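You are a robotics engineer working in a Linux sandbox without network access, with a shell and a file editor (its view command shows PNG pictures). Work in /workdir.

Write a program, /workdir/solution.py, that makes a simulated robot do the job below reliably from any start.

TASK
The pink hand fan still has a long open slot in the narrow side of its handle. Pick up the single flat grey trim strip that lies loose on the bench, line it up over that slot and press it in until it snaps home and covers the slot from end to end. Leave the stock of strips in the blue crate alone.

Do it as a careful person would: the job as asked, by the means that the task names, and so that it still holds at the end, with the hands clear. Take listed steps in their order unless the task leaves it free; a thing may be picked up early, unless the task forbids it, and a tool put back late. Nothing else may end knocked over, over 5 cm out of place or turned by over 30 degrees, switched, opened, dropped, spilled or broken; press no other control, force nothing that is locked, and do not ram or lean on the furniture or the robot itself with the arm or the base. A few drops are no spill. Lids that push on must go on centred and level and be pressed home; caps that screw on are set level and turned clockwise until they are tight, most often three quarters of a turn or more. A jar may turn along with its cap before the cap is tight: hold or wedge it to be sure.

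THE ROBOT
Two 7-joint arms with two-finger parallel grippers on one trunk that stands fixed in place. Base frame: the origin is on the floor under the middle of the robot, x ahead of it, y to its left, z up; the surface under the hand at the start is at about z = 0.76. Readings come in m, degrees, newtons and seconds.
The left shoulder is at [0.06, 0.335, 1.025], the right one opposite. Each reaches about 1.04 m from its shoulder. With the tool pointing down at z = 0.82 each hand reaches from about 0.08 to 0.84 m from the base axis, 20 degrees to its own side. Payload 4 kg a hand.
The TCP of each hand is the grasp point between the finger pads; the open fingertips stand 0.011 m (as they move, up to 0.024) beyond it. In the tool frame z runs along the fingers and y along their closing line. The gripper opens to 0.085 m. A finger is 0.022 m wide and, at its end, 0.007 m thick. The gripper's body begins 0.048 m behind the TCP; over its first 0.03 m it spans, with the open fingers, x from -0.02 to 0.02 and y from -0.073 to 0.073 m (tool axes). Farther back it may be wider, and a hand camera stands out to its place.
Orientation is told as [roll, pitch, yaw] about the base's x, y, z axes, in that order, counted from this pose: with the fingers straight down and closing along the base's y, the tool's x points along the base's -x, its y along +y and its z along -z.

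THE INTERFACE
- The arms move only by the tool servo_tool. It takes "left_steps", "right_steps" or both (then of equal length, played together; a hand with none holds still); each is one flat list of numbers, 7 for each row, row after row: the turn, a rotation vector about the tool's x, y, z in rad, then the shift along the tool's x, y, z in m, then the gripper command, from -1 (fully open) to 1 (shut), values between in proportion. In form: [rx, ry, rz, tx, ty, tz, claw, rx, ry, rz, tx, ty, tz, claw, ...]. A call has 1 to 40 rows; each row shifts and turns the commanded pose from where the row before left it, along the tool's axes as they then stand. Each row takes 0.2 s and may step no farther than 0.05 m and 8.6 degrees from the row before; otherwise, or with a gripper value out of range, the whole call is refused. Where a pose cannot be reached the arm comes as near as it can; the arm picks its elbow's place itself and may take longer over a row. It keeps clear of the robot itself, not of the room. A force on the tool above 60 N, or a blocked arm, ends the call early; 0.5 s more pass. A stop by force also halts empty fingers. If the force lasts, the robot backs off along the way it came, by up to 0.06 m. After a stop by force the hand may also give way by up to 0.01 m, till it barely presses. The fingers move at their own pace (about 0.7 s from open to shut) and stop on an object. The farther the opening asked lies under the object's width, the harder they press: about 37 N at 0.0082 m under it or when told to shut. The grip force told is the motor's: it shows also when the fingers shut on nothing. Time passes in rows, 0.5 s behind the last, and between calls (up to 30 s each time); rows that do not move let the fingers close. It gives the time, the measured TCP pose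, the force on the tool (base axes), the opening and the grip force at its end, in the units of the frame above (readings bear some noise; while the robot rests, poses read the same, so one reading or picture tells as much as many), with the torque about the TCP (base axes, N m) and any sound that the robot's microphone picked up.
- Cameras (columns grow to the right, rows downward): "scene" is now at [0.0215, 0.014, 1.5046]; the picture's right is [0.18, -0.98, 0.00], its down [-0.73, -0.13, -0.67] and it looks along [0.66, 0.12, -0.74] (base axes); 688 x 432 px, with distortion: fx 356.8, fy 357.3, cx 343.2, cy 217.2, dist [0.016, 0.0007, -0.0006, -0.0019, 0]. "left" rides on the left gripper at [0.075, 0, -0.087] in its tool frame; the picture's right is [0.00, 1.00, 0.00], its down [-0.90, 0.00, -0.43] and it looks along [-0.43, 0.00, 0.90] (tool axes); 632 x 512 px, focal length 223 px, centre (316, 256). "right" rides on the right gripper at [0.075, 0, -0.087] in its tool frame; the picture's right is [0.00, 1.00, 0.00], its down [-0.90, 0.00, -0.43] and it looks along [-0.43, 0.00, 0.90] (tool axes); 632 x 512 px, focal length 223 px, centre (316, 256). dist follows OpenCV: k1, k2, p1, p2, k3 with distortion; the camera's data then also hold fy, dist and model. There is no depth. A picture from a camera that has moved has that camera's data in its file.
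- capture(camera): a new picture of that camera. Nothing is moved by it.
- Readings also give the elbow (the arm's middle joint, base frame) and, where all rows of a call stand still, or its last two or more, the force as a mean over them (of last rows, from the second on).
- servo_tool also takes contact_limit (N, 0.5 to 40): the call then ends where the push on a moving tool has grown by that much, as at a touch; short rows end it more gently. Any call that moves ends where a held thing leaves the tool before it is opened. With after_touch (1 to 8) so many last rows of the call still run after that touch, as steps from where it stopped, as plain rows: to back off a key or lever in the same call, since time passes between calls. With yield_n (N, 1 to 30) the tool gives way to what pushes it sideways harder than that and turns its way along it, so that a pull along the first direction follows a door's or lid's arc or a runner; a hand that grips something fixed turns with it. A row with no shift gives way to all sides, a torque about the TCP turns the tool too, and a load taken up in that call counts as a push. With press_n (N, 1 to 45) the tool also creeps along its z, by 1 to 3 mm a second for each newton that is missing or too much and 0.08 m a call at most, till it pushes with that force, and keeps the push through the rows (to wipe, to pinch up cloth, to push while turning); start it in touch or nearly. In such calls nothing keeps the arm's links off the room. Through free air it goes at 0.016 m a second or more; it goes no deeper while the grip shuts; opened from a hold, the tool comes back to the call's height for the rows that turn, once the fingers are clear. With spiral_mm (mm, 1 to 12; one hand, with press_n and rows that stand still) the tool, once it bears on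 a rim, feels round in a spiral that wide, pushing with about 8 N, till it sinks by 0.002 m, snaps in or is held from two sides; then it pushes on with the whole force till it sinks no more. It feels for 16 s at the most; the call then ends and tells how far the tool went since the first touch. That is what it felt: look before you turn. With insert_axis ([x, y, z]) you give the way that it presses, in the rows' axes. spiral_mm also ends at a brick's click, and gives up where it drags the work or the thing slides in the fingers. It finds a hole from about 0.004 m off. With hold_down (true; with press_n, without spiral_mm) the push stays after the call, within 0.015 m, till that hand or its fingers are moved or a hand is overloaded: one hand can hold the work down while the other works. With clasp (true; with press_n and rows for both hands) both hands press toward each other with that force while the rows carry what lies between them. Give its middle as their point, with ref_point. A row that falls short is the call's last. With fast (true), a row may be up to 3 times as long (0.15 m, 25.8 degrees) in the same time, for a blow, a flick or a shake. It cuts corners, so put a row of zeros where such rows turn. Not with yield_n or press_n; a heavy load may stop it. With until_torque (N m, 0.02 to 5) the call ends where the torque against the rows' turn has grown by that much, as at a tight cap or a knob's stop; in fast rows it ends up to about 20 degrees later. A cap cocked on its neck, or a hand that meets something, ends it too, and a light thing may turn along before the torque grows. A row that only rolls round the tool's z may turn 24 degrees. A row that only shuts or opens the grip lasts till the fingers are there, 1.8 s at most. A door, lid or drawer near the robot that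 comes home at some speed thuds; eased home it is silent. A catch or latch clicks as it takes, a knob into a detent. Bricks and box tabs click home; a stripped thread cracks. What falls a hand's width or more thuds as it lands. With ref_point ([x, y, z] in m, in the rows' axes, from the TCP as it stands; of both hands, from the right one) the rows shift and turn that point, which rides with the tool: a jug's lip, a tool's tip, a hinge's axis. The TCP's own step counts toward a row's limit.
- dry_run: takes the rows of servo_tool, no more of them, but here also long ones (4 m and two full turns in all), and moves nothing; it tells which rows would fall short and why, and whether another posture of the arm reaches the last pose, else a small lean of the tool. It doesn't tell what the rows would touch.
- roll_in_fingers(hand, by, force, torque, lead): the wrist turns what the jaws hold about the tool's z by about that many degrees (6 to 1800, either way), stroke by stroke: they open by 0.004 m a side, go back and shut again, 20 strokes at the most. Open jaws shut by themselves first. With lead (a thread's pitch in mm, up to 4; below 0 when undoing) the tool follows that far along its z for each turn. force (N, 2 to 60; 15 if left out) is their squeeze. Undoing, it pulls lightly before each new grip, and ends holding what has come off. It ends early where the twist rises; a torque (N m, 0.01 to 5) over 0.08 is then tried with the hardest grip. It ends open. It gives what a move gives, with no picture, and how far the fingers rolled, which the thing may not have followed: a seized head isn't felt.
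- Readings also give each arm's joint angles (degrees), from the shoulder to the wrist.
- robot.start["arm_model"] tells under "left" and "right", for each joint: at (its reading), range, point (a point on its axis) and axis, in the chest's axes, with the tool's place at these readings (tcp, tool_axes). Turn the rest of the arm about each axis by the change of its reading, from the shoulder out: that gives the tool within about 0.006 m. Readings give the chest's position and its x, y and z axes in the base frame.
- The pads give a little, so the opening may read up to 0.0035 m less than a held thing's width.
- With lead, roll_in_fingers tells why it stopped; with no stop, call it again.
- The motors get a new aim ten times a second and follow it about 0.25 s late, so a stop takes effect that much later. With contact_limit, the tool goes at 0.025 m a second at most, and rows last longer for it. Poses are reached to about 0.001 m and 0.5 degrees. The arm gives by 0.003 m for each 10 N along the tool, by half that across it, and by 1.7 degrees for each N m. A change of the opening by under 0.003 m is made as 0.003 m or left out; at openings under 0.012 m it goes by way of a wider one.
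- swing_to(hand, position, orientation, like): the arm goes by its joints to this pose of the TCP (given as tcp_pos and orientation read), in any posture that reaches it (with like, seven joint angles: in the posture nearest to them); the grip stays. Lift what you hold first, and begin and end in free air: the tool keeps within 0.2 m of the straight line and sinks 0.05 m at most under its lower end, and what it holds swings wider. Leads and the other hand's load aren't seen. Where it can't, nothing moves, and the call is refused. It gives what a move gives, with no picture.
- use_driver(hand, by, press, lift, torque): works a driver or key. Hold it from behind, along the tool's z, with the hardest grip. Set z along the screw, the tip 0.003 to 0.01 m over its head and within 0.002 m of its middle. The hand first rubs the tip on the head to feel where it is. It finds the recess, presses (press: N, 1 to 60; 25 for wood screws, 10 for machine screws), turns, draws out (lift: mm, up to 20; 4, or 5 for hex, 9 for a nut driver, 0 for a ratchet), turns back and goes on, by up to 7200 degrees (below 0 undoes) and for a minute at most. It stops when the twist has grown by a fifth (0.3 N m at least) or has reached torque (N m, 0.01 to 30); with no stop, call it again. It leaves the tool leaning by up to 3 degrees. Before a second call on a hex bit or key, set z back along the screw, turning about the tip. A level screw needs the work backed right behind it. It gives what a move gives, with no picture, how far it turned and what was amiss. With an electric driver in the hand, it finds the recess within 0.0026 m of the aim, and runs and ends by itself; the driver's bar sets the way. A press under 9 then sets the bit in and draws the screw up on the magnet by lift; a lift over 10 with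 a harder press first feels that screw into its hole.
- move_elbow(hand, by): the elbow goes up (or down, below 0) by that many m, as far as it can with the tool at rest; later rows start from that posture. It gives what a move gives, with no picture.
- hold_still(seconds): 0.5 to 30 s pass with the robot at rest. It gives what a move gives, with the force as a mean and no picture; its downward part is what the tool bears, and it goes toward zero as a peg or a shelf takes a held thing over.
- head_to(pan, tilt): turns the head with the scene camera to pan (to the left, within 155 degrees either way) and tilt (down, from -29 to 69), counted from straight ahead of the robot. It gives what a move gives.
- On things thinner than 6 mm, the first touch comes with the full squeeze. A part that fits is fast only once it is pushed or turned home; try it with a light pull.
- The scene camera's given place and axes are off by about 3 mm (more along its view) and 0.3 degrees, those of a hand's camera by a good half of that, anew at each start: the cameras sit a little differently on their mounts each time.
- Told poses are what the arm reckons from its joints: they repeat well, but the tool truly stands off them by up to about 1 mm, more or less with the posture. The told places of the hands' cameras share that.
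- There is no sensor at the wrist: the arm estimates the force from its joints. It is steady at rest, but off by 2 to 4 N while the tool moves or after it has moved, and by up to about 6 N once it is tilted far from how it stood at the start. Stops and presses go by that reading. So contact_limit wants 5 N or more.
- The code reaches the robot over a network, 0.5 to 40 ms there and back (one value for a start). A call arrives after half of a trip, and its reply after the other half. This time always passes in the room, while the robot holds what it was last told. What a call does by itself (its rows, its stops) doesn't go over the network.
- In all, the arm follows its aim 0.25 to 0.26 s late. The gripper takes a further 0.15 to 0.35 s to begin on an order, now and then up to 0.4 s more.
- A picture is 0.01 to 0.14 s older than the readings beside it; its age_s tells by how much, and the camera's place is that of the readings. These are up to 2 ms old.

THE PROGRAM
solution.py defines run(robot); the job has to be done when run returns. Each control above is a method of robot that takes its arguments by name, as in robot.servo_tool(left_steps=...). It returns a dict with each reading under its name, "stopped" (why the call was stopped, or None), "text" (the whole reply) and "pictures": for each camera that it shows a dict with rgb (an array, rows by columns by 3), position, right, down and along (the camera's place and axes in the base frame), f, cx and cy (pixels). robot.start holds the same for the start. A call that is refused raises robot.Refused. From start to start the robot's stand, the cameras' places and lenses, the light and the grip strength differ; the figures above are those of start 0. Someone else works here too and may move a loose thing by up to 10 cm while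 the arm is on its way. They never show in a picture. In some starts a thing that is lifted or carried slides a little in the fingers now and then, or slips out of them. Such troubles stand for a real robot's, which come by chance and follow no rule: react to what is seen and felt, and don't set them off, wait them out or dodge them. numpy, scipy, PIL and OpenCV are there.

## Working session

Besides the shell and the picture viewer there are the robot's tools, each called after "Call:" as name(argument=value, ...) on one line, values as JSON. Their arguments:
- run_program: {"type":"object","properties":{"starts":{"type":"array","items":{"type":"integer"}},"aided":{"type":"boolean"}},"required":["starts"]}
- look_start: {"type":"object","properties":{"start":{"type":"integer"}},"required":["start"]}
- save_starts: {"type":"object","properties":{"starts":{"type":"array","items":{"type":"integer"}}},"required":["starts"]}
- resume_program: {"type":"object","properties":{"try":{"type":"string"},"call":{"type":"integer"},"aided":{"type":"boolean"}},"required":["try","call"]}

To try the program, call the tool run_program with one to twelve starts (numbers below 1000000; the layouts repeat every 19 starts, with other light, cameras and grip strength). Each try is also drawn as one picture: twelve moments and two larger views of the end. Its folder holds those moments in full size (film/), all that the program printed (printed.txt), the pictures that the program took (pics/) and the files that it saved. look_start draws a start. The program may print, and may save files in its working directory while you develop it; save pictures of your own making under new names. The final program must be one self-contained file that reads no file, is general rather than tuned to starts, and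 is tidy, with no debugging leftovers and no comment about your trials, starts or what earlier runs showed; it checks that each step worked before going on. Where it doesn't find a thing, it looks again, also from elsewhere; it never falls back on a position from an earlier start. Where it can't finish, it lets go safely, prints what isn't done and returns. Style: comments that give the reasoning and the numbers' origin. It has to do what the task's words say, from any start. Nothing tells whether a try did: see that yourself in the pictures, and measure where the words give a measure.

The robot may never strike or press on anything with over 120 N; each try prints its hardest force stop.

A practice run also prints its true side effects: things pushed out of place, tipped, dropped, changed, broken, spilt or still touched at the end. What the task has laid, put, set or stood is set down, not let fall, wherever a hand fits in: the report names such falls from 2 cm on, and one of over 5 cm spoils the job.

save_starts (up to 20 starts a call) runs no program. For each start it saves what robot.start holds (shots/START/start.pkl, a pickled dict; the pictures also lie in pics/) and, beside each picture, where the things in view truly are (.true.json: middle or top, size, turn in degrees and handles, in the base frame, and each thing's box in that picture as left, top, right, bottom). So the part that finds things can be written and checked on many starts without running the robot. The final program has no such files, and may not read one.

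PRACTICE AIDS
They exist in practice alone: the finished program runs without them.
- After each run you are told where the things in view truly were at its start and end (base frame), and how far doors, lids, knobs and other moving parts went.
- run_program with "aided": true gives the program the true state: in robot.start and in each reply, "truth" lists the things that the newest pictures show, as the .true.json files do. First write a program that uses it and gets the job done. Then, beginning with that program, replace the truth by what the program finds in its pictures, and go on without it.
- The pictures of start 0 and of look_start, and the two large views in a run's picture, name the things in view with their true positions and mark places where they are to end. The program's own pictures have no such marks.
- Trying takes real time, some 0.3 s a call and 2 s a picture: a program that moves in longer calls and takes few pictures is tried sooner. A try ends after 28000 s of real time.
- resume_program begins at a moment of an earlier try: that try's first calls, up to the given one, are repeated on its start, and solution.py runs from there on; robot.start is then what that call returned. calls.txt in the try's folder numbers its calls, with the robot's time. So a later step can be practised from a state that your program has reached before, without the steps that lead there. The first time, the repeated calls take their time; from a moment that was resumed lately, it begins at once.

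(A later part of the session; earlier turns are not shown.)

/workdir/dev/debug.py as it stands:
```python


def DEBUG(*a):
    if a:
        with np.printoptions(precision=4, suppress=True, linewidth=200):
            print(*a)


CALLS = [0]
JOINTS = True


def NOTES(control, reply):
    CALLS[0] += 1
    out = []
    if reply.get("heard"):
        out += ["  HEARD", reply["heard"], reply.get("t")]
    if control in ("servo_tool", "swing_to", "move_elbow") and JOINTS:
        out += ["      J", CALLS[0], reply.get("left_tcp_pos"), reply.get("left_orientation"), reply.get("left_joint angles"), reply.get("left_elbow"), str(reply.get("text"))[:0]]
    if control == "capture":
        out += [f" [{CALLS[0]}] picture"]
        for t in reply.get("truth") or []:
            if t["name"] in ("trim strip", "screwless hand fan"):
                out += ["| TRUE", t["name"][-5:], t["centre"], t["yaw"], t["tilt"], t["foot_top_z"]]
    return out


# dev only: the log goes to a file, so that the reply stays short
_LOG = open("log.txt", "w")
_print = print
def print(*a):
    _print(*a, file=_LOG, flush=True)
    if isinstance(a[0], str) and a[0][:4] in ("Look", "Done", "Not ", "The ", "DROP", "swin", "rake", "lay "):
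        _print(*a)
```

```bash
cd /workdir && ls dev runs && cmp solution.py dev/final_v1.py && wc solution.py && cat dev/build.py
```

```text
dev:
base.py
blob.pkl
build.py
calib.py
debug.py
ends.png
final_v1.py
log.sh
log2.sh
outline.py
p1_draft1.py
p1_v2.bak
p1_v3.bak
p1_vision.py
p2_arm.py
p2_draft1.py
p3_draft1.py
p3_job.py
p3_v2.bak
rect.py
rect2.py
room.png
s_butt.py
s_line.py
s_mix.py
s_rim.py
steep.png
t1.py
t2.py
t3.py
t4.py
t5.py
t_blob.py
t_blob2.py
t_blob3.py
t_blob4.py
t_cast.py
t_col.py
t_cov.py
t_ends.py
t_fade.py
t_fade2.py
t_gamma.py
t_grip.py
t_hand.py
t_onfan.py
t_pale.py
t_pinches.py
t_ring.py
t_ring2.py
t_room.py
t_scene.py
t_upright.py
t_wb.py
tlib.py
vis0.py
x1.py
x2.py
x_drop.py
x_grip.py
x_head.py
x_posture.py

runs:
002_start1
003_start0
004_start0
005_start0
006_start0
007_start0
008_start0
009_start0
010_start0
011_start0
012_start1
013_start10
013_start11
013_start12
013_start13
013_start2
013_start3
013_start4
013_start5
013_start6
013_start7
013_start8
013_start9
014_start3
015_start3
016_start3
017_start3
018_start1
019_start1
020_start1
021_start0
021_start1
021_start2
021_start3
021_start5
021_start7
022_start0
022_start1
022_start2
022_start4
022_start5
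022_start6
023_start0
023_start10
023_start2
023_start6
023_start8
023_start9
024_start4
024_start6
024_start7
024_start9
025_start0
025_start2
026_start0
026_start1
026_start2
026_start5
027_start0
028_start0
028_start1
028_start10
028_start12
028_start2
028_start5
029_start0
029_start1
029_start10
029_start12
029_start2
029_start5
030_start0
030_start1
030_start10
030_start12
030_start2
030_start5
031_start0
031_start1
031_start10
031_start12
031_start2
031_start5
032_start0
032_start1
032_start10
032_start12
032_start2
032_start5
033_start5
034_start5
035_start10
036_start5
037_start5
038_start10
039_start14
039_start15
039_start16
039_start17
039_start18
039_start19
039_start20
039_start21
039_start22
039_start23
039_start24
039_start25
040_start26
040_start27
040_start28
040_start29
040_start30
040_start31
040_start32
040_start33
040_start34
040_start35
040_start36
040_start37
041_start26
041_start27
041_start29
041_start31
041_start32
041_start34
041_start36
041_start37
042_start31
043_start31
044_start25
044_start28
044_start30
044_start31
044_start32
044_start33
044_start35
044_start36
045_start101
045_start1010
045_start1111
045_start1212
045_start202
045_start303
045_start404
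045_start505
045_start606
045_start707
045_start808
045_start909
 1062  6656 50918 solution.py
"""build.py [final] [extra files]: writes solution.py"""
import sys
parts = [open(f'/workdir/dev/{n}.py').read() for n in ('p1_vision', 'p2_arm', 'p3_job')]
if sys.argv[1:] == ['final']:
    text = ''.join(l for l in ''.join(parts).splitlines(True) if not l.lstrip().startswith('DEBUG('))
else:
    text = parts[0] + open('/workdir/dev/debug.py').read() + parts[1] + parts[2] + ''.join(open(f).read() for f in sys.argv[1:])
compile(text, 'solution.py', 'exec')
open('/workdir/solution.py', 'w').write(text)
print(len(text.splitlines()), 'lines')
```

```bash
cd /workdir && cat dev/p1.py
```

```text
cat: dev/p1.py: No such file or directory
```

```bash
cd /workdir && cat dev/p1_vision.py
```

```text
"""Snap the loose trim strip into the slot in the handle of the hand fan.

The head camera finds strip and fan roughly. The hand camera then measures both from straight
above, so that its mounting error is the same for both and cancels. The strip is pinched by its
long edges, lined up over the slot, let go just above it and pressed until the snap is heard.
Every round of the job begins with a fresh look at the strip, so a strip that was moved or has
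slipped out of the fingers is taken up from wherever and however it lies.

Lengths are in metres and angles in degrees. A pose is a 4 x 4 matrix in the base frame.
"""
from contextlib import suppress

import cv2
import numpy as np
from scipy.ndimage import gaussian_filter1d
from scipy.optimize import least_squares
from scipy.spatial.transform import Rotation

MM = 1e-3
BENCH_Z = 0.76                          # as stated; a fingertip measures it before it matters
BENCH_ZONE = (0.25, 1.10, -0.55, 0.55)  # x and y limits of the bench within the arms' reach

# Sizes of the two parts, measured in close pictures and by touch.
# Strip frame: the middle of its upper face, x toward the cut-out for the charging port.
STRIP_LENGTH, STRIP_WIDTH, STRIP_THICKNESS = 85 * MM, 14.3 * MM, 2 * MM
CUTOUT_X = 32.2 * MM
RING_X, RING_RADIUS = 22.4 * MM, 1.7 * MM  # a mark that only the outer face has
# Slot frame: the middle of the slot at the level of its rim, x toward the fan's head. The port
# lies at that end, so the strip is home where the two frames coincide.
SLOT_LENGTH, SLOT_WIDTH, SLOT_DEPTH = 71.2 * MM, 9.1 * MM, 2 * MM  # the dark opening in the recess
HANDLE_WIDTH, BUTT_X, BUTT_RADIUS = 23.9 * MM, -45.7 * MM, 10.5 * MM
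NOSE_X, NOSE_RADIUS = 68.9 * MM, 10.7 * MM
HEAD_X, HEAD_WIDTH, HEAD_TOP = (71 * MM, 127 * MM), 58 * MM, 10 * MM
RIM_HEIGHT = 42.4 * MM  # of the slot's middle over the bench
FAN_SLOPE = 3.2         # the fan rests on its butt and on its thicker head


# ---------------------------------------------------------------------------------------- poses

def pose(position=(0, 0, 0), heading=0.0, slope=0.0, roll=0.0):
    """A frame whose x axis points along heading and rises by slope."""
    matrix = np.eye(4)
    matrix[:3, :3] = Rotation.from_euler("ZYX", [heading, -slope, roll], degrees=True).as_matrix()
    matrix[:3, 3] = position
    return matrix


def angles(matrix):
    """Heading, slope and roll of a pose."""
    return Rotation.from_matrix(matrix[:3, :3]).as_euler("ZYX", degrees=True) * [1, -1, 1]


def place(matrix, points):
    return np.asarray(points) @ matrix[:3, :3].T + matrix[:3, 3]


def relative(frame, matrix):
    return np.linalg.inv(frame) @ matrix


def raised(matrix, by):
    return pose((0, 0, by)) @ matrix


def at_height(matrix, z):
    return raised(matrix, z - matrix[2, 3])


def wrap(angle):
    return (angle + 180) % 360 - 180


def agree(first, second, along, across, turn):
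    """Whether two poses are the same seen from above, within these limits."""
    miss = relative(pose(first[:3, 3], angles(first)[0]), second)
    return abs(miss[0, 3]) < along and abs(miss[1, 3]) < across and abs(angles(miss)[0]) < turn


# --------------------------------------------------------------------------------------- vision

class View:
    """A picture with its camera, split into the layers in which the parts stand out."""

    def __init__(self, picture, shows_gripper=False):
        self.picture = picture
        self.position = np.asarray(picture["position"], float)
        self.axes = np.array([picture[name] for name in ("right", "down", "along")], float)
        rgb = picture["rgb"].astype(np.float32)
        if shows_gripper:
            # Its body, a slightly bluish black at the picture's foot, tells the colour cast.
            rows, columns = rgb.shape[:2]
            cast = rgb[-rows // 8:, columns * 4 // 9:columns * 5 // 9].mean((0, 1))
            gain = np.float32([0.98, 1, 1.03]) * cast[1] / cast
            rgb *= gain ** (1 - (rgb / 255) ** 3)  # highlights are clipped, and so have no cast
        red, green, blue = np.moveaxis(rgb, 2, 0)
        other = np.maximum(red, green)
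        self.layers = {
            "grey": (red + green + blue) / 3,
            "red": red,
            "blue": blue,
            "pale": np.minimum(red, blue),  # fan and strip, but not the red, green or blue things
            "bluish": blue - other,         # the strip, but not the white, pink or green things
            # The same with the camera's gamma undone, so that an edge shows where it truly is.
            "tint": 255 * ((blue / 255) ** 2.2 - (other / 255) ** 2.2),
        }

    def project(self, points):
        x, y, z = np.moveaxis((points - self.position) @ self.axes.T, -1, 0)
        x, y = x / np.maximum(z, 0.01), y / np.maximum(z, 0.01)
        lens = self.picture
        if lens.get("dist") is not None:
            k1, k2, p1, p2, k3 = lens["dist"]
            r2 = x * x + y * y
            gain = 1 + r2 * (k1 + r2 * (k2 + r2 * k3))
            x, y = (x * gain + 2 * p1 * x * y + p2 * (r2 + 2 * x * x),
                    y * gain + 2 * p2 * x * y + p1 * (r2 + 2 * y * y))
        return np.stack([lens["cx"] + lens["f"] * x,
                         lens["cy"] + lens.get("fy", lens["f"]) * y], -1)

    def sample(self, layer, pixels):
        """The layer at a 2-D array of pixel positions; 0 outside the picture."""
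        pixels = np.clip(pixels, -1e4, 1e4).astype(np.float32)
        return cv2.remap(self.layers[layer], pixels[..., 0], pixels[..., 1], cv2.INTER_CUBIC)

    def at(self, layer, points):
        return self.sample(layer, self.project(points))


def around(matrix, reach):
    x, y = matrix[:2, 3]
    return x - reach, x + reach, y - reach, y + reach


def level_grid(zone, height, cell):
    xs, ys = np.arange(zone[0], zone[1], cell), np.arange(zone[2], zone[3], cell)
    return np.stack(np.broadcast_arrays(xs[None, :], ys[:, None], height), -1)


def stadium(x, y, length, width):
    """Distance outside a round-ended bar that lies along x."""
    return np.hypot(np.maximum(np.abs(x) - (length - width) / 2, 0), y) - width / 2


# A template gives a thing's brightness from above, and the area in which that is compared.

def strip_template(x, y):
    outside = stadium(x, y, STRIP_LENGTH, STRIP_WIDTH)
    return outside < 0, outside < 9 * MM


def upright_strip_template(x, y):
    """Compared well past its ends, so that the longer edges of other things score less."""
    outside = stadium(x, y, STRIP_LENGTH - STRIP_WIDTH / 2, 1.3 * STRIP_THICKNESS)
    return outside < 0, stadium(x, y, STRIP_LENGTH + 50 * MM, 20 * MM) < 0


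def slot_template(x, y):
    outside = stadium(x, y, SLOT_LENGTH, SLOT_WIDTH)
    return outside > 0, outside < 6 * MM


def fan_template(x, y):
    handle = stadium(x - (NOSE_X + BUTT_X) / 2, y, NOSE_X - BUTT_X, HANDLE_WIDTH)
    head = np.maximum(np.maximum(HEAD_X[0] - x, x - HEAD_X[1]), np.abs(y) - HEAD_WIDTH / 2)
    outside = np.minimum(handle, head)
    return (outside < 0) - 0.5 * (stadium(x, y, SLOT_LENGTH, SLOT_WIDTH) < 0), outside < 14 * MM


def match(view, layers, template, radius, grid, headings):
    """The best four (score, pose) of a template on a level grid, by normalised correlation.

    That score, at most 1, hardly depends on the light or a colour cast. layers gives each layer
    with the contrast under which it is taken for mere grain; radius bounds the template.
    """
    cell = grid[0, 1, 0] - grid[0, 0, 0]
    plans = [(view.at(layer, grid), grain) for layer, grain in layers.items()]
    size = 2 * int(radius / cell) + 1
    u, v = np.meshgrid(*2 * [(np.arange(3 * size) - (3 * size - 1) / 2) * cell / 3])
    best, best_heading = np.full(grid.shape[:2], -1.0, np.float32), np.zeros(grid.shape[:2])
    for heading in headings:
        c, s = np.cos(np.radians(heading)), np.sin(np.radians(heading))
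        shade, weight = (cv2.resize(np.float32(part), (size, size), interpolation=cv2.INTER_AREA)
                         for part in template(c * u + s * v, c * v - s * u))
        weight /= weight.sum()
        shade -= (weight * shade).sum()
        shade /= np.sqrt((weight * shade ** 2).sum())
        score = 0
        for plan, grain in plans:
            variance = cv2.filter2D(plan ** 2, -1, weight) - cv2.filter2D(plan, -1, weight) ** 2
            score += cv2.filter2D(plan, -1, weight * shade) / np.sqrt(np.abs(variance) + grain ** 2)
        best_heading[score > best] = heading
        best = np.maximum(best, score)
    peaks = np.argwhere(best == cv2.dilate(best, np.ones((int(0.05 / cell) | 1,) * 2)))
    peaks = sorted(map(tuple, peaks), key=lambda peak: -best[peak])[:4]
    return [(best[peak] / len(plans), pose(grid[peak], best_heading[peak])) for peak in peaks]


def strip_candidates(view, zone, cell):
    grid = level_grid(zone, BENCH_Z + STRIP_THICKNESS, cell)
    return match(view, {"pale": 12, "bluish": 5}, strip_template, 53 * MM, grid, range(0, 180, 4))


def fan_candidates(view, zone, cell):
    grid = level_grid(zone, BENCH_Z + RIM_HEIGHT, cell)
    return match(view, {"pale": 20}, fan_template, 145 * MM, grid, range(0, 360, 5))


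def outline(x0, x1, width, radius, z=0.0):
    """Rows of point and anticlockwise tangent round a rectangle with rounded corners."""
    rows = [(x, side * width / 2, z, -side, 0, 0)
            for x in np.arange(x0 + radius, x1 - radius, 1.5 * MM) for side in (1, -1)]
    for turn in np.radians(np.arange(5, 360, 10)):
        c, s = np.cos(turn), np.sin(turn)
        rows.append(((x1 - radius if c > 0 else x0 + radius) + radius * c,
                     np.sign(s) * (width / 2 - radius) + radius * s, z, -s, c, 0))
    return np.array(rows)


def handle_outline():
    body = outline(BUTT_X, 2 * NOSE_X, HANDLE_WIDTH, BUTT_RADIUS)
    nose = outline(0, NOSE_X, 2 * NOSE_RADIUS, NOSE_RADIUS)
    taper = NOSE_X - NOSE_RADIUS  # the handle narrows just before its nose; that part is left out
    return np.vstack([body[body[:, 0] < taper - 6 * MM], nose[nose[:, 0] > taper + MM]])


STRIP_EDGE = outline(-STRIP_LENGTH / 2, STRIP_LENGTH / 2, STRIP_WIDTH, STRIP_WIDTH / 2)
SLOT_EDGE = outline(-SLOT_LENGTH / 2, SLOT_LENGTH / 2, SLOT_WIDTH, SLOT_WIDTH / 2, -SLOT_DEPTH)
HANDLE_EDGE = handle_outline()
# What the fingers neither hide nor shade while they hold the strip's middle.
STRIP_ENDS = STRIP_EDGE[np.abs(STRIP_EDGE[:, 0]) > 20 * MM]
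HANDLE_ENDS = HANDLE_EDGE[(HANDLE_EDGE[:, 0] > 28 * MM) | (HANDLE_EDGE[:, 0] < -38 * MM)]
# Kinds of edge: a layer, and the least change in it per pixel, outward, that is more than grain.
ON_BENCH = ("grey", -6)  # strip and fan are brighter than the bench
DARK_HOLE = ("red", 6)   # the slot is darker than the pink handle
ON_FAN = ("bluish", -2)  # tells the strip from the shadow of the recess beside it
IN_HAND = ("tint", -2)   # stays true where the ground behind the strip is now bright, now dark


def find_edges(view, frame, edge, kind, search):
    """Across each outline point, the steepest edge of this kind within search pixels."""
    layer, step = kind
    pixels = view.project(place(frame, edge[:, :3]))
    tangent = view.project(place(frame, edge[:, :3] + 0.1 * MM * edge[:, 3:])) - pixels
    tangent /= np.linalg.norm(tangent, axis=1, keepdims=True)
    outward = tangent[:, ::-1] * [-1, 1]
    offsets = np.arange(-search - 2, search + 2.01, 0.25)  # 2 px spare each side for smoothing
    line = pixels[:, None] + outward[:, None] * offsets[:, None]
    profile = np.mean([view.sample(layer, line + k * tangent[:, None]) for k in (-0.7, 0, 0.7)], 0)
    rise = 4 * np.sign(step) * gaussian_filter1d(profile, 2.0, axis=1, order=1)
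    top = np.argmax(rise[:, 8:-8], 1) + 8
    before, peak, after = (rise[np.arange(len(top)), top + k] for k in (-1, 0, 1))
    vertex = np.clip((before - after) / np.minimum(before - 2 * peak + after, -1e-6), -2, 2) / 8
    return pixels + outward * (offsets[top] + vertex)[:, None], outward, peak > abs(step)


def fit(view, guess, edge, kind, doubt):
    """Move a pose till its outline lies on the picture's edges.

    doubt is how far the guess may be off in its x, y, z (mm), heading, slope and roll. Gives the
    pose and the share of the outline that has an edge within 0.6 px.
    """
    doubt = np.r_[doubt, 0.4]  # the seventh unknown: bright things bloom by some tenths of a pixel
    values = np.zeros(7)

    def frame(values):
        return guess @ pose(values[:3] * MM, *values[3:6])

    def misses(values):
        pixels = view.project(place(frame(values), edge[:, :3]))
        return ((pixels - found) * outward).sum(1) + values[6]

    def cost(values):
        # A Cauchy loss, so that edges of other things do not pull; it tightens with the search.
        soft = 0.2 * search
        miss = misses(values)[clear]
        miss = np.sign(miss) * np.sqrt(np.log1p((miss / soft) ** 2)) * soft
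        return np.r_[miss / 0.3, values / doubt]  # an edge is found to about 0.3 px

    for search in (9, 5, 3, 1.5) if doubt[:3].max() > 5 else (5, 3, 1.5):
        found, outward, clear = find_edges(view, frame(values), edge, kind, search)
        values = least_squares(cost, values, x_scale=np.minimum(doubt, 1), max_nfev=30).x
    share = np.mean(clear & (np.abs(misses(values)) < 0.6))
    DEBUG("    fit", len(edge), kind[0], round(share, 2), values.round(2))
    return frame(values), share


def fit_handle(view, slot, edge=HANDLE_EDGE):
    """The slot's pose from the handle's outline, for when the strip hides the slot itself."""
    slot, share = fit(view, slot, edge, ON_BENCH, (6, 6, 0.7, 3, 0.1, 0.1))
    return slot if share > 0.65 else None  # a strip lying across it hides up to a quarter


def turned_to_cutout(view, strip):
    """The strip's pose with x toward its cut-out; None if it has none, and so is no strip."""
    along, across = np.array([-4, 0, 4])[:, None] * MM, np.linspace(-2.5, 2.5, 5) * MM
    dips = []
    for end in (1, -1):
        patch = np.stack(np.broadcast_arrays(end * (CUTOUT_X + along), across, 0), -1)
        before, middle, after = view.at("blue", place(strip, patch)).mean(1)
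        dips.append((before + after) / 2 - middle)
    DEBUG("    cutout", np.round(dips))
    if abs(dips[0] - dips[1]) < 20:  # the cut-out is darker by 50 levels or more
        return None
    return strip @ pose(heading=0 if dips[0] > dips[1] else 180)


def shows_ring(view, strip):
    """Whether the outer face is up. Needs a view from 0.15 m or nearer."""
    turns = np.radians(np.arange(0, 360, 15))
    circle = np.stack([np.cos(turns), np.sin(turns), 0 * turns], -1)
    circles = (RING_RADIUS + np.array([-1.1, 0, 1.1]) * MM)[:, None, None] * circle
    contrasts = []
    for centre in level_grid(around(pose((RING_X, 0, 0)), 0.6 * MM), 0, 0.3 * MM).reshape(-1, 3):
        inside, on, outside = view.at("grey", place(strip, centre + circles)).mean(1)
        contrasts.append(((inside + outside) / 2 - on) / max(on, 50))
    DEBUG("    ring", round(max(contrasts), 3))
    return max(contrasts) > 0.03  # even blurred, the ring is 4 % darker; grain makes up to 2 %


def see_flat_strip(view, near):
    """The strip lying flat on the bench within 0.2 m of a place, or None."""
    for score, guess in strip_candidates(view, around(near, 0.2), 1.5 * MM)[:3]:
        DEBUG("  flat?", round(score, 2), guess[:3, 3], angles(guess)[0])
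        if score > 0.4:
            strip, share = fit(view, guess, STRIP_EDGE, ON_BENCH, (5, 5, 5, 4, 0.3, 0.3))
            strip = turned_to_cutout(view, strip)
            if share > 0.75 and strip is not None and abs(strip[2, 3] - guess[2, 3]) < 12 * MM:
                return strip
    return None


def match_on_fan(view, slot, template, height, least_score):
    """The pose, at a height over the rim, of a strip whose middle is over the handle; or None."""
    grid = level_grid(around(slot, 0.1), slot[2, 3] + height, MM)
    headings = angles(slot)[0] + np.arange(-90, 90, 3)
    for score, guess in match(view, {"bluish": 5}, template, 68 * MM, grid, headings):
        x, y = relative(slot, guess)[:2, 3]
        DEBUG("  on fan?", template.__name__[:7], round(score, 2), guess[:3, 3], angles(guess)[0])
        if score > least_score and abs(x) < 50 * MM and abs(y) < HANDLE_WIDTH / 2:
            return slot @ pose((x, y, height), angles(relative(slot, guess))[0])
    return None


def see_strip_on_fan(view, slot):
    """The strip lying on the handle or in its recess, or None."""
    # It scores about 0.8; the face of an upright strip, seen aslant, scores about 0.6.
    guess = match_on_fan(view, slot, strip_template, STRIP_THICKNESS, 0.68)
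    if guess is None:
        return None
    strip, share = fit(view, guess, STRIP_EDGE, ON_FAN, (3, 3, 0.7, 3, 0.3, 0.3))
    return turned_to_cutout(view, strip) if share > 0.55 else None


def see_upright_on_fan(view, slot):
    """The strip standing on its edge across the slot, or None."""
    # It scores about 0.6 from above; the edges of a flat strip or of the handle up to 0.4.
    return match_on_fan(view, slot, upright_strip_template, 9 * MM, 0.49)


def see_leaning_strip(view, near):
    """Place and direction of a strip that leans on something, or None.

    Its outline may then be anything, so it is known by its colour: in light or shade its blue
    exceeds its red and green by 15 % or more, that of the other pale things by 12 % at the most.
    """
    grid = level_grid(around(near, 0.2), BENCH_Z + STRIP_WIDTH, MM)
    bluish, red = (cv2.GaussianBlur(view.at(layer, grid), (0, 0), 1) for layer in ("bluish", "red"))
    coloured = (bluish > 0.13 * np.maximum(red, 100)) & (red > 55)  # dark things are left out
    _, labels, stats, _ = cv2.connectedComponentsWithStats(np.uint8(coloured))
    bars = []
    for label in 1 + np.flatnonzero(stats[1:, cv2.CC_STAT_AREA] > 80):
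        points = grid[labels == label]
        variances, axes = np.linalg.eigh(np.cov(points[:, :2].T))
        width, length = np.sqrt(12 * np.abs(variances))  # as for an evenly filled bar
        DEBUG("  unsettled?", points.mean(0), round(length * 1e3), round(width * 1e3))
        if 0.6 < length / STRIP_LENGTH < 1.25 and width < 1.4 * STRIP_WIDTH:
            bars.append(pose(points.mean(0), np.degrees(np.arctan2(axes[1, 1], axes[0, 1]))))
    return min(bars, key=lambda bar: np.linalg.norm((bar - near)[:2, 3]), default=None)


def see_upright_strip(view, near):
    """The same for a strip that stands on its edge, and so is too thin to show much colour."""
    grid = level_grid(around(near, 0.14), BENCH_Z + STRIP_WIDTH, MM)
    score, strip = match(view, {"blue": 12, "bluish": 3}, upright_strip_template, 68 * MM, grid,
                         range(0, 180, 2))[0]
    DEBUG("  upright?", round(score, 2), strip[:3, 3], angles(strip)[0])
    return strip if score > 0.62 else None  # the bench's own edge scores up to 0.6


def see_slot(view, near, may_be_covered=False):
    """The slot's pose if the fan is within 0.25 m of a place, or None."""
    for score, fan in fan_candidates(view, around(near, 0.25), 2 * MM)[:2]:
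        DEBUG("  fan?", round(score, 2), fan[:3, 3], angles(fan)[0])
        if score > 0.5:
            grid = level_grid(around(fan, 60 * MM), fan[2, 3] - SLOT_DEPTH, MM)
            headings = angles(fan)[0] + np.linspace(-5, 5, 9)
            guess = match(view, {"grey": 10}, slot_template, 43 * MM, grid, headings)[0][1]
            slot, share = fit(view, guess @ pose((0, 0, SLOT_DEPTH), slope=FAN_SLOPE),
                              SLOT_EDGE, DARK_HOLE, (5, 5, 5, 4, 0.2, 0.2))
            if share > 0.85 and abs(slot[2, 3] - fan[2, 3]) < 10 * MM:
                return slot
            if may_be_covered:
                return fit_handle(view, at_height(fan, near[2, 3]) @ pose(slope=FAN_SLOPE))
    return None


def bare_places(view, strip):
    """Points of the bench, each with its distance from the nearest edge or thing but the strip."""
    cell = 4 * MM
    grid = level_grid(BENCH_ZONE, BENCH_Z + STRIP_THICKNESS, cell)
    grey = view.at("grey", grid)
    plain = (np.abs(grey - cv2.blur(grey, (9, 9))) < 18) & (grey > 0)  # the mats are mottled by 10
    plain |= np.linalg.norm(grid - strip[:3, 3], axis=-1) < 0.07
    room = cell * cv2.distanceTransform(np.pad(np.uint8(plain), 1), cv2.DIST_L2, 5)[1:-1, 1:-1]
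    places = zip(grid[::5, ::5].reshape(-1, 3), room[::5, ::5].ravel())
    return [(point, free) for point, free in places if free > 0.11]  # strip and gripper need that
```

```bash
cd /workdir && cat dev/p2_arm.py
```

```text
# ------------------------------------------------------------------------------------------ arm

# Hand frame: the back corner of the nearly shut fingertips, half a finger's width behind the TCP
# and 24 mm beyond it; z runs up the fingers and x toward the camera. With a slope the hand leans
# back. That corner is then its lowest part, fit to pinch a thin thing off the bench, and at a
# slope of 30 to 40 the camera stands straight over it.
HAND_IN_TOOL = pose((-11 * MM, 0, 24 * MM), roll=180)
TOOL_IN_HAND = np.linalg.inv(HAND_IN_TOOL)
FULL_OPENING = 85 * MM
CARRY_HEIGHT = 65 * MM  # over the bench; the fan's head is 52 mm high
ARRIVED = (6 * MM, 6 * MM, 6 * MM, 4)  # along, across, up, turned: far more than friction leaves
# The gripper from its tips upward: z, its back and front x, and how far it stands out beside the
# opening. From the stated sizes, and from the hand camera's picture for the fingers' linkage.
GRIPPER_SHAPE = MM * np.array([(0, -2, 24, 7), (10, -2, 24, 12), (38, -2, 24, 13),
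                               (42, -2, 24, 30), (60, -2, 24, 45), (72, -30, 52, 55),
                               (110, -30, 52, 62)])


class Setback(Exception):
    """A step did not work out; the job goes on with a fresh look."""


class Unfinished(Exception):
    """The job cannot be done."""


def clears_fan(slot, hand, opening):
    """Whether the gripper keeps clear of the fan, which stands on its side and may topple."""
    z, back, front, beside = np.linspace(GRIPPER_SHAPE[:-1], GRIPPER_SHAPE[1:], 6).reshape(-1, 4).T
    x = np.linspace(back, front, 7)[:, None]
    y = np.linspace(-1, 1, 13)[:, None] * (opening / 2 + beside)
    points = np.stack(np.broadcast_arrays(x, y, z), -1).reshape(-1, 3)
    x, y, z = place(relative(slot, hand), points).T
    margin = 6 * MM  # covers the errors of camera and arm, and the button on the handle's side
    return not any(((x > begin - margin) & (x < HEAD_X[1] + margin)
                    & (np.abs(y) < width / 2 + margin) & (z < top + margin)).any()
                   for begin, width, top in ((BUTT_X, HANDLE_WIDTH, 0),
                                             (HEAD_X[0], HEAD_WIDTH, HEAD_TOP)))


class Arm:
    """One arm, moved by poses of its hand frame."""

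    def __init__(self, job, side):
        self.job, self.side = job, side
        self.sign = 1 if side == "left" else -1
        self.opening = FULL_OPENING
        self.at_rest = None  # its readings when first parked
        self.unreached = []  # poses that it fell short of
        model = job.readings["arm_model"][side]
        shoulder, elbow, wrist = (np.array(model["point"][joint]) for joint in (1, 3, 5))
        self.shoulder = shoulder + job.readings["chest position"]
        self.span = np.linalg.norm(elbow - shoulder) + np.linalg.norm(wrist - elbow)
        self.hand_length = np.linalg.norm(np.array(model["tcp"]) - wrist)

    def reading(self, name):
        return np.array(self.job.readings[f"{self.side}_{name}"], float)

    def hand(self):
        roll, pitch, heading = self.reading("orientation")
        tool = pose(self.reading("tcp_pos"), heading, -pitch, roll) @ pose(slope=180)
        return tool @ HAND_IN_TOOL

    def holds(self, width, give=2.5 * MM):
        return self.opening < width and -give < self.reading("grip_width") - width < 2.5 * MM

    def bearing(self, point):
        x, y = point[:2] - self.shoulder[:2]
        return np.degrees(np.arctan2(y, x))

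    def wrist(self, hand):
        return place(hand @ TOOL_IN_HAND, (0, 0, -self.hand_length))

    def reaches(self, hand):
        """With the elbow bent by less than its 145, and the wrist (117 at most) not turned back."""
        wrist = self.wrist(hand)
        return (0.37 * self.span < np.linalg.norm(wrist - self.shoulder) < self.span - 0.02
                and abs(wrap(angles(hand)[0] - self.bearing(wrist))) < 125
                and sum(agree(missed, hand, 0.03, 0.03, 15) for missed in self.unreached) < 2)

    def is_at(self, target, along, across, up, turn):
        return (agree(target, self.hand(), along, across, turn)
                and abs(self.hand()[2, 3] - target[2, 3]) < up)

    def rows(self, waypoints, step):
        """Rows through the waypoints, none longer than step nor turning by over 8 degrees.

        The fingertips' height changes evenly, so they never dip. Seen from above it is the wrist
        that goes straight, which keeps the whole way within reach if its ends are.
        """
        def coordinates(hand):
            # Headings are counted round the way to the bench's middle, so as never to turn back.
            heading, lean, roll = angles(hand)
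            heading = wrap(heading + 25 * self.sign) - 25 * self.sign
            return np.r_[self.wrist(hand)[:2], hand[2, 3], heading, lean, roll]

        def hand_at(x, y, z, *attitude):
            offset = self.wrist(pose((0, 0, 0), *attitude))
            return pose((x - offset[0], y - offset[1], z), *attitude)

        def longest_step(path):
            tcps = [(hand @ TOOL_IN_HAND)[:3, 3] for hand in path]
            return np.linalg.norm(np.diff(tcps, axis=0), axis=1).max()

        rows, here = [], self.hand()
        for target in waypoints:
            ends = coordinates(here), coordinates(target)
            fine = [hand_at(*along) for along in np.linspace(*ends, 11)]
            turn = np.abs(ends[1] - ends[0])[3:].sum()
            count = int(max(10 * longest_step(fine) / step, turn / 8))
            for along in np.linspace(*ends, count + 2)[1:]:
                there = hand_at(*along)
                change = relative(here @ TOOL_IN_HAND, there @ TOOL_IN_HAND)
                rows.append([*Rotation.from_matrix(change[:3, :3]).as_rotvec(), *change[:3, 3],
                             1 - 2 * self.opening / FULL_OPENING])
                here = there
        return rows

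    def move(self, *waypoints, step=0.04, **limits):
        """Move the hand; gives the reason if it was stopped on the way."""
        rows = self.rows(waypoints, step)
        for first in range(0, len(rows), 40):
            steps = [float(value) for row in rows[first:first + 40] for value in row]
            reply = self.job.call("servo_tool", **{f"{self.side}_steps": steps}, **limits)
            if reply["stopped"]:
                DEBUG("  stopped:", reply["stopped"][:100], self.hand()[:3, 3])
                return reply["stopped"]
        return None

    def go(self, *waypoints, step=0.04):
        """A move through free air, which has to arrive."""
        stopped = self.move(*waypoints, step=step)
        if stopped:
            raise Setback(stopped)
        if not self.is_at(waypoints[-1], *ARRIVED):
            self.unreached.append(waypoints[-1])
            raise Setback(f"the {self.side} arm fell short")

    def rise(self, z):
        if self.hand()[2, 3] < z - 3 * MM:
            self.go(at_height(self.hand(), z), step=0.02)

    def fingers(self, opening):
        self.opening = opening
        self.move(self.hand())

    def park(self):
        """Beside the bench's middle, out of the other arm's way and the head camera's view."""
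        self.move(at_height(self.hand(), max(self.hand()[2, 3], BENCH_Z + 0.14)),
                  pose((0.40, 0.42 * self.sign, 1.03), -100 * self.sign))
        if self.at_rest is None:
            self.at_rest = list(map(self.reading, ("tcp_pos", "orientation", "joint angles")))

    def unwind(self):
        """Park in the first posture: moves with a straight wrist wind the joints to their ends."""
        self.park()
        position, orientation, joints = self.at_rest
        DEBUG("  unwind", self.reading("joint angles"), joints)
        if np.abs(self.reading("joint angles") - joints).max() > 30:
            with suppress(self.job.robot.Refused):  # then the posture as it is has to do
                self.job.call("swing_to", hand=self.side, position=position.tolist(),
                              orientation=orientation.tolist(), like=joints.tolist())
            DEBUG("  unwound", self.reading("joint angles"), self.job.readings["t"], self.job.readings["stopped"])

    def hover(self, target):
        """Bring the empty hand over a pose.

        A wrist that has flipped on the way would soon reach a joint's end, so then it comes anew.
        """
        self.rise(self.job.bench + CARRY_HEIGHT)
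        self.opening = FULL_OPENING
        self.move(raised(target, CARRY_HEIGHT))
        if self.reading("joint angles")[5] < 0:
            DEBUG("flipped", self.reading("joint angles"))
            self.unwind()
        if not self.is_at(raised(target, CARRY_HEIGHT), *ARRIVED):
            self.go(raised(target, CARRY_HEIGHT))

    def look(self):
        reply = self.job.call("capture", camera=self.side)
        return View(reply["pictures"][self.side], shows_gripper=True)

    def touch_down(self, depth):
        """Lower the hand till it bears on something; gives its height there.

        The force estimate is noisy enough to stop a free move, so a touch counts only once a
        further try gets no deeper.
        """
        floor = self.hand()[2, 3] - depth
        for _ in range(5):
            before = self.hand()[2, 3]
            stopped = self.move(at_height(self.hand(), floor), step=MM, contact_limit=5)
            if before - self.hand()[2, 3] < 0.6 * MM:
                return self.hand()[2, 3]
            if not stopped:
                break
        raise Setback("the fingers felt nothing where they should have touched")

    def land(self, target, *limits):
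        """Come down on a pose within the limits of is_at, more exactly than one move does.

        Friction leaves the hand up to 1 mm short, and small corrections do not move it at all.
        But the shortfall repeats, so the hand comes in again the same way with a better aim.
        """
        for gain in (1, 0.7, 0.5, 0.5, 0.5, 0.5):
            miss = relative(self.hand(), target)
            aim = self.hand() @ pose(gain * miss[:3, 3], *(gain * angles(miss)))
            run_up = place(pose(heading=angles(aim)[0]), (-2 * MM, 2.5 * MM, 4 * MM))
            self.go(pose(run_up) @ aim, aim)
            DEBUG("  landed", (relative(pose(target[:3, 3], angles(target)[0]), self.hand())[:3, 3] * 1e3).round(2), round(angles(self.hand())[0] - angles(target)[0], 2))
            if self.is_at(target, *limits):
                return
```

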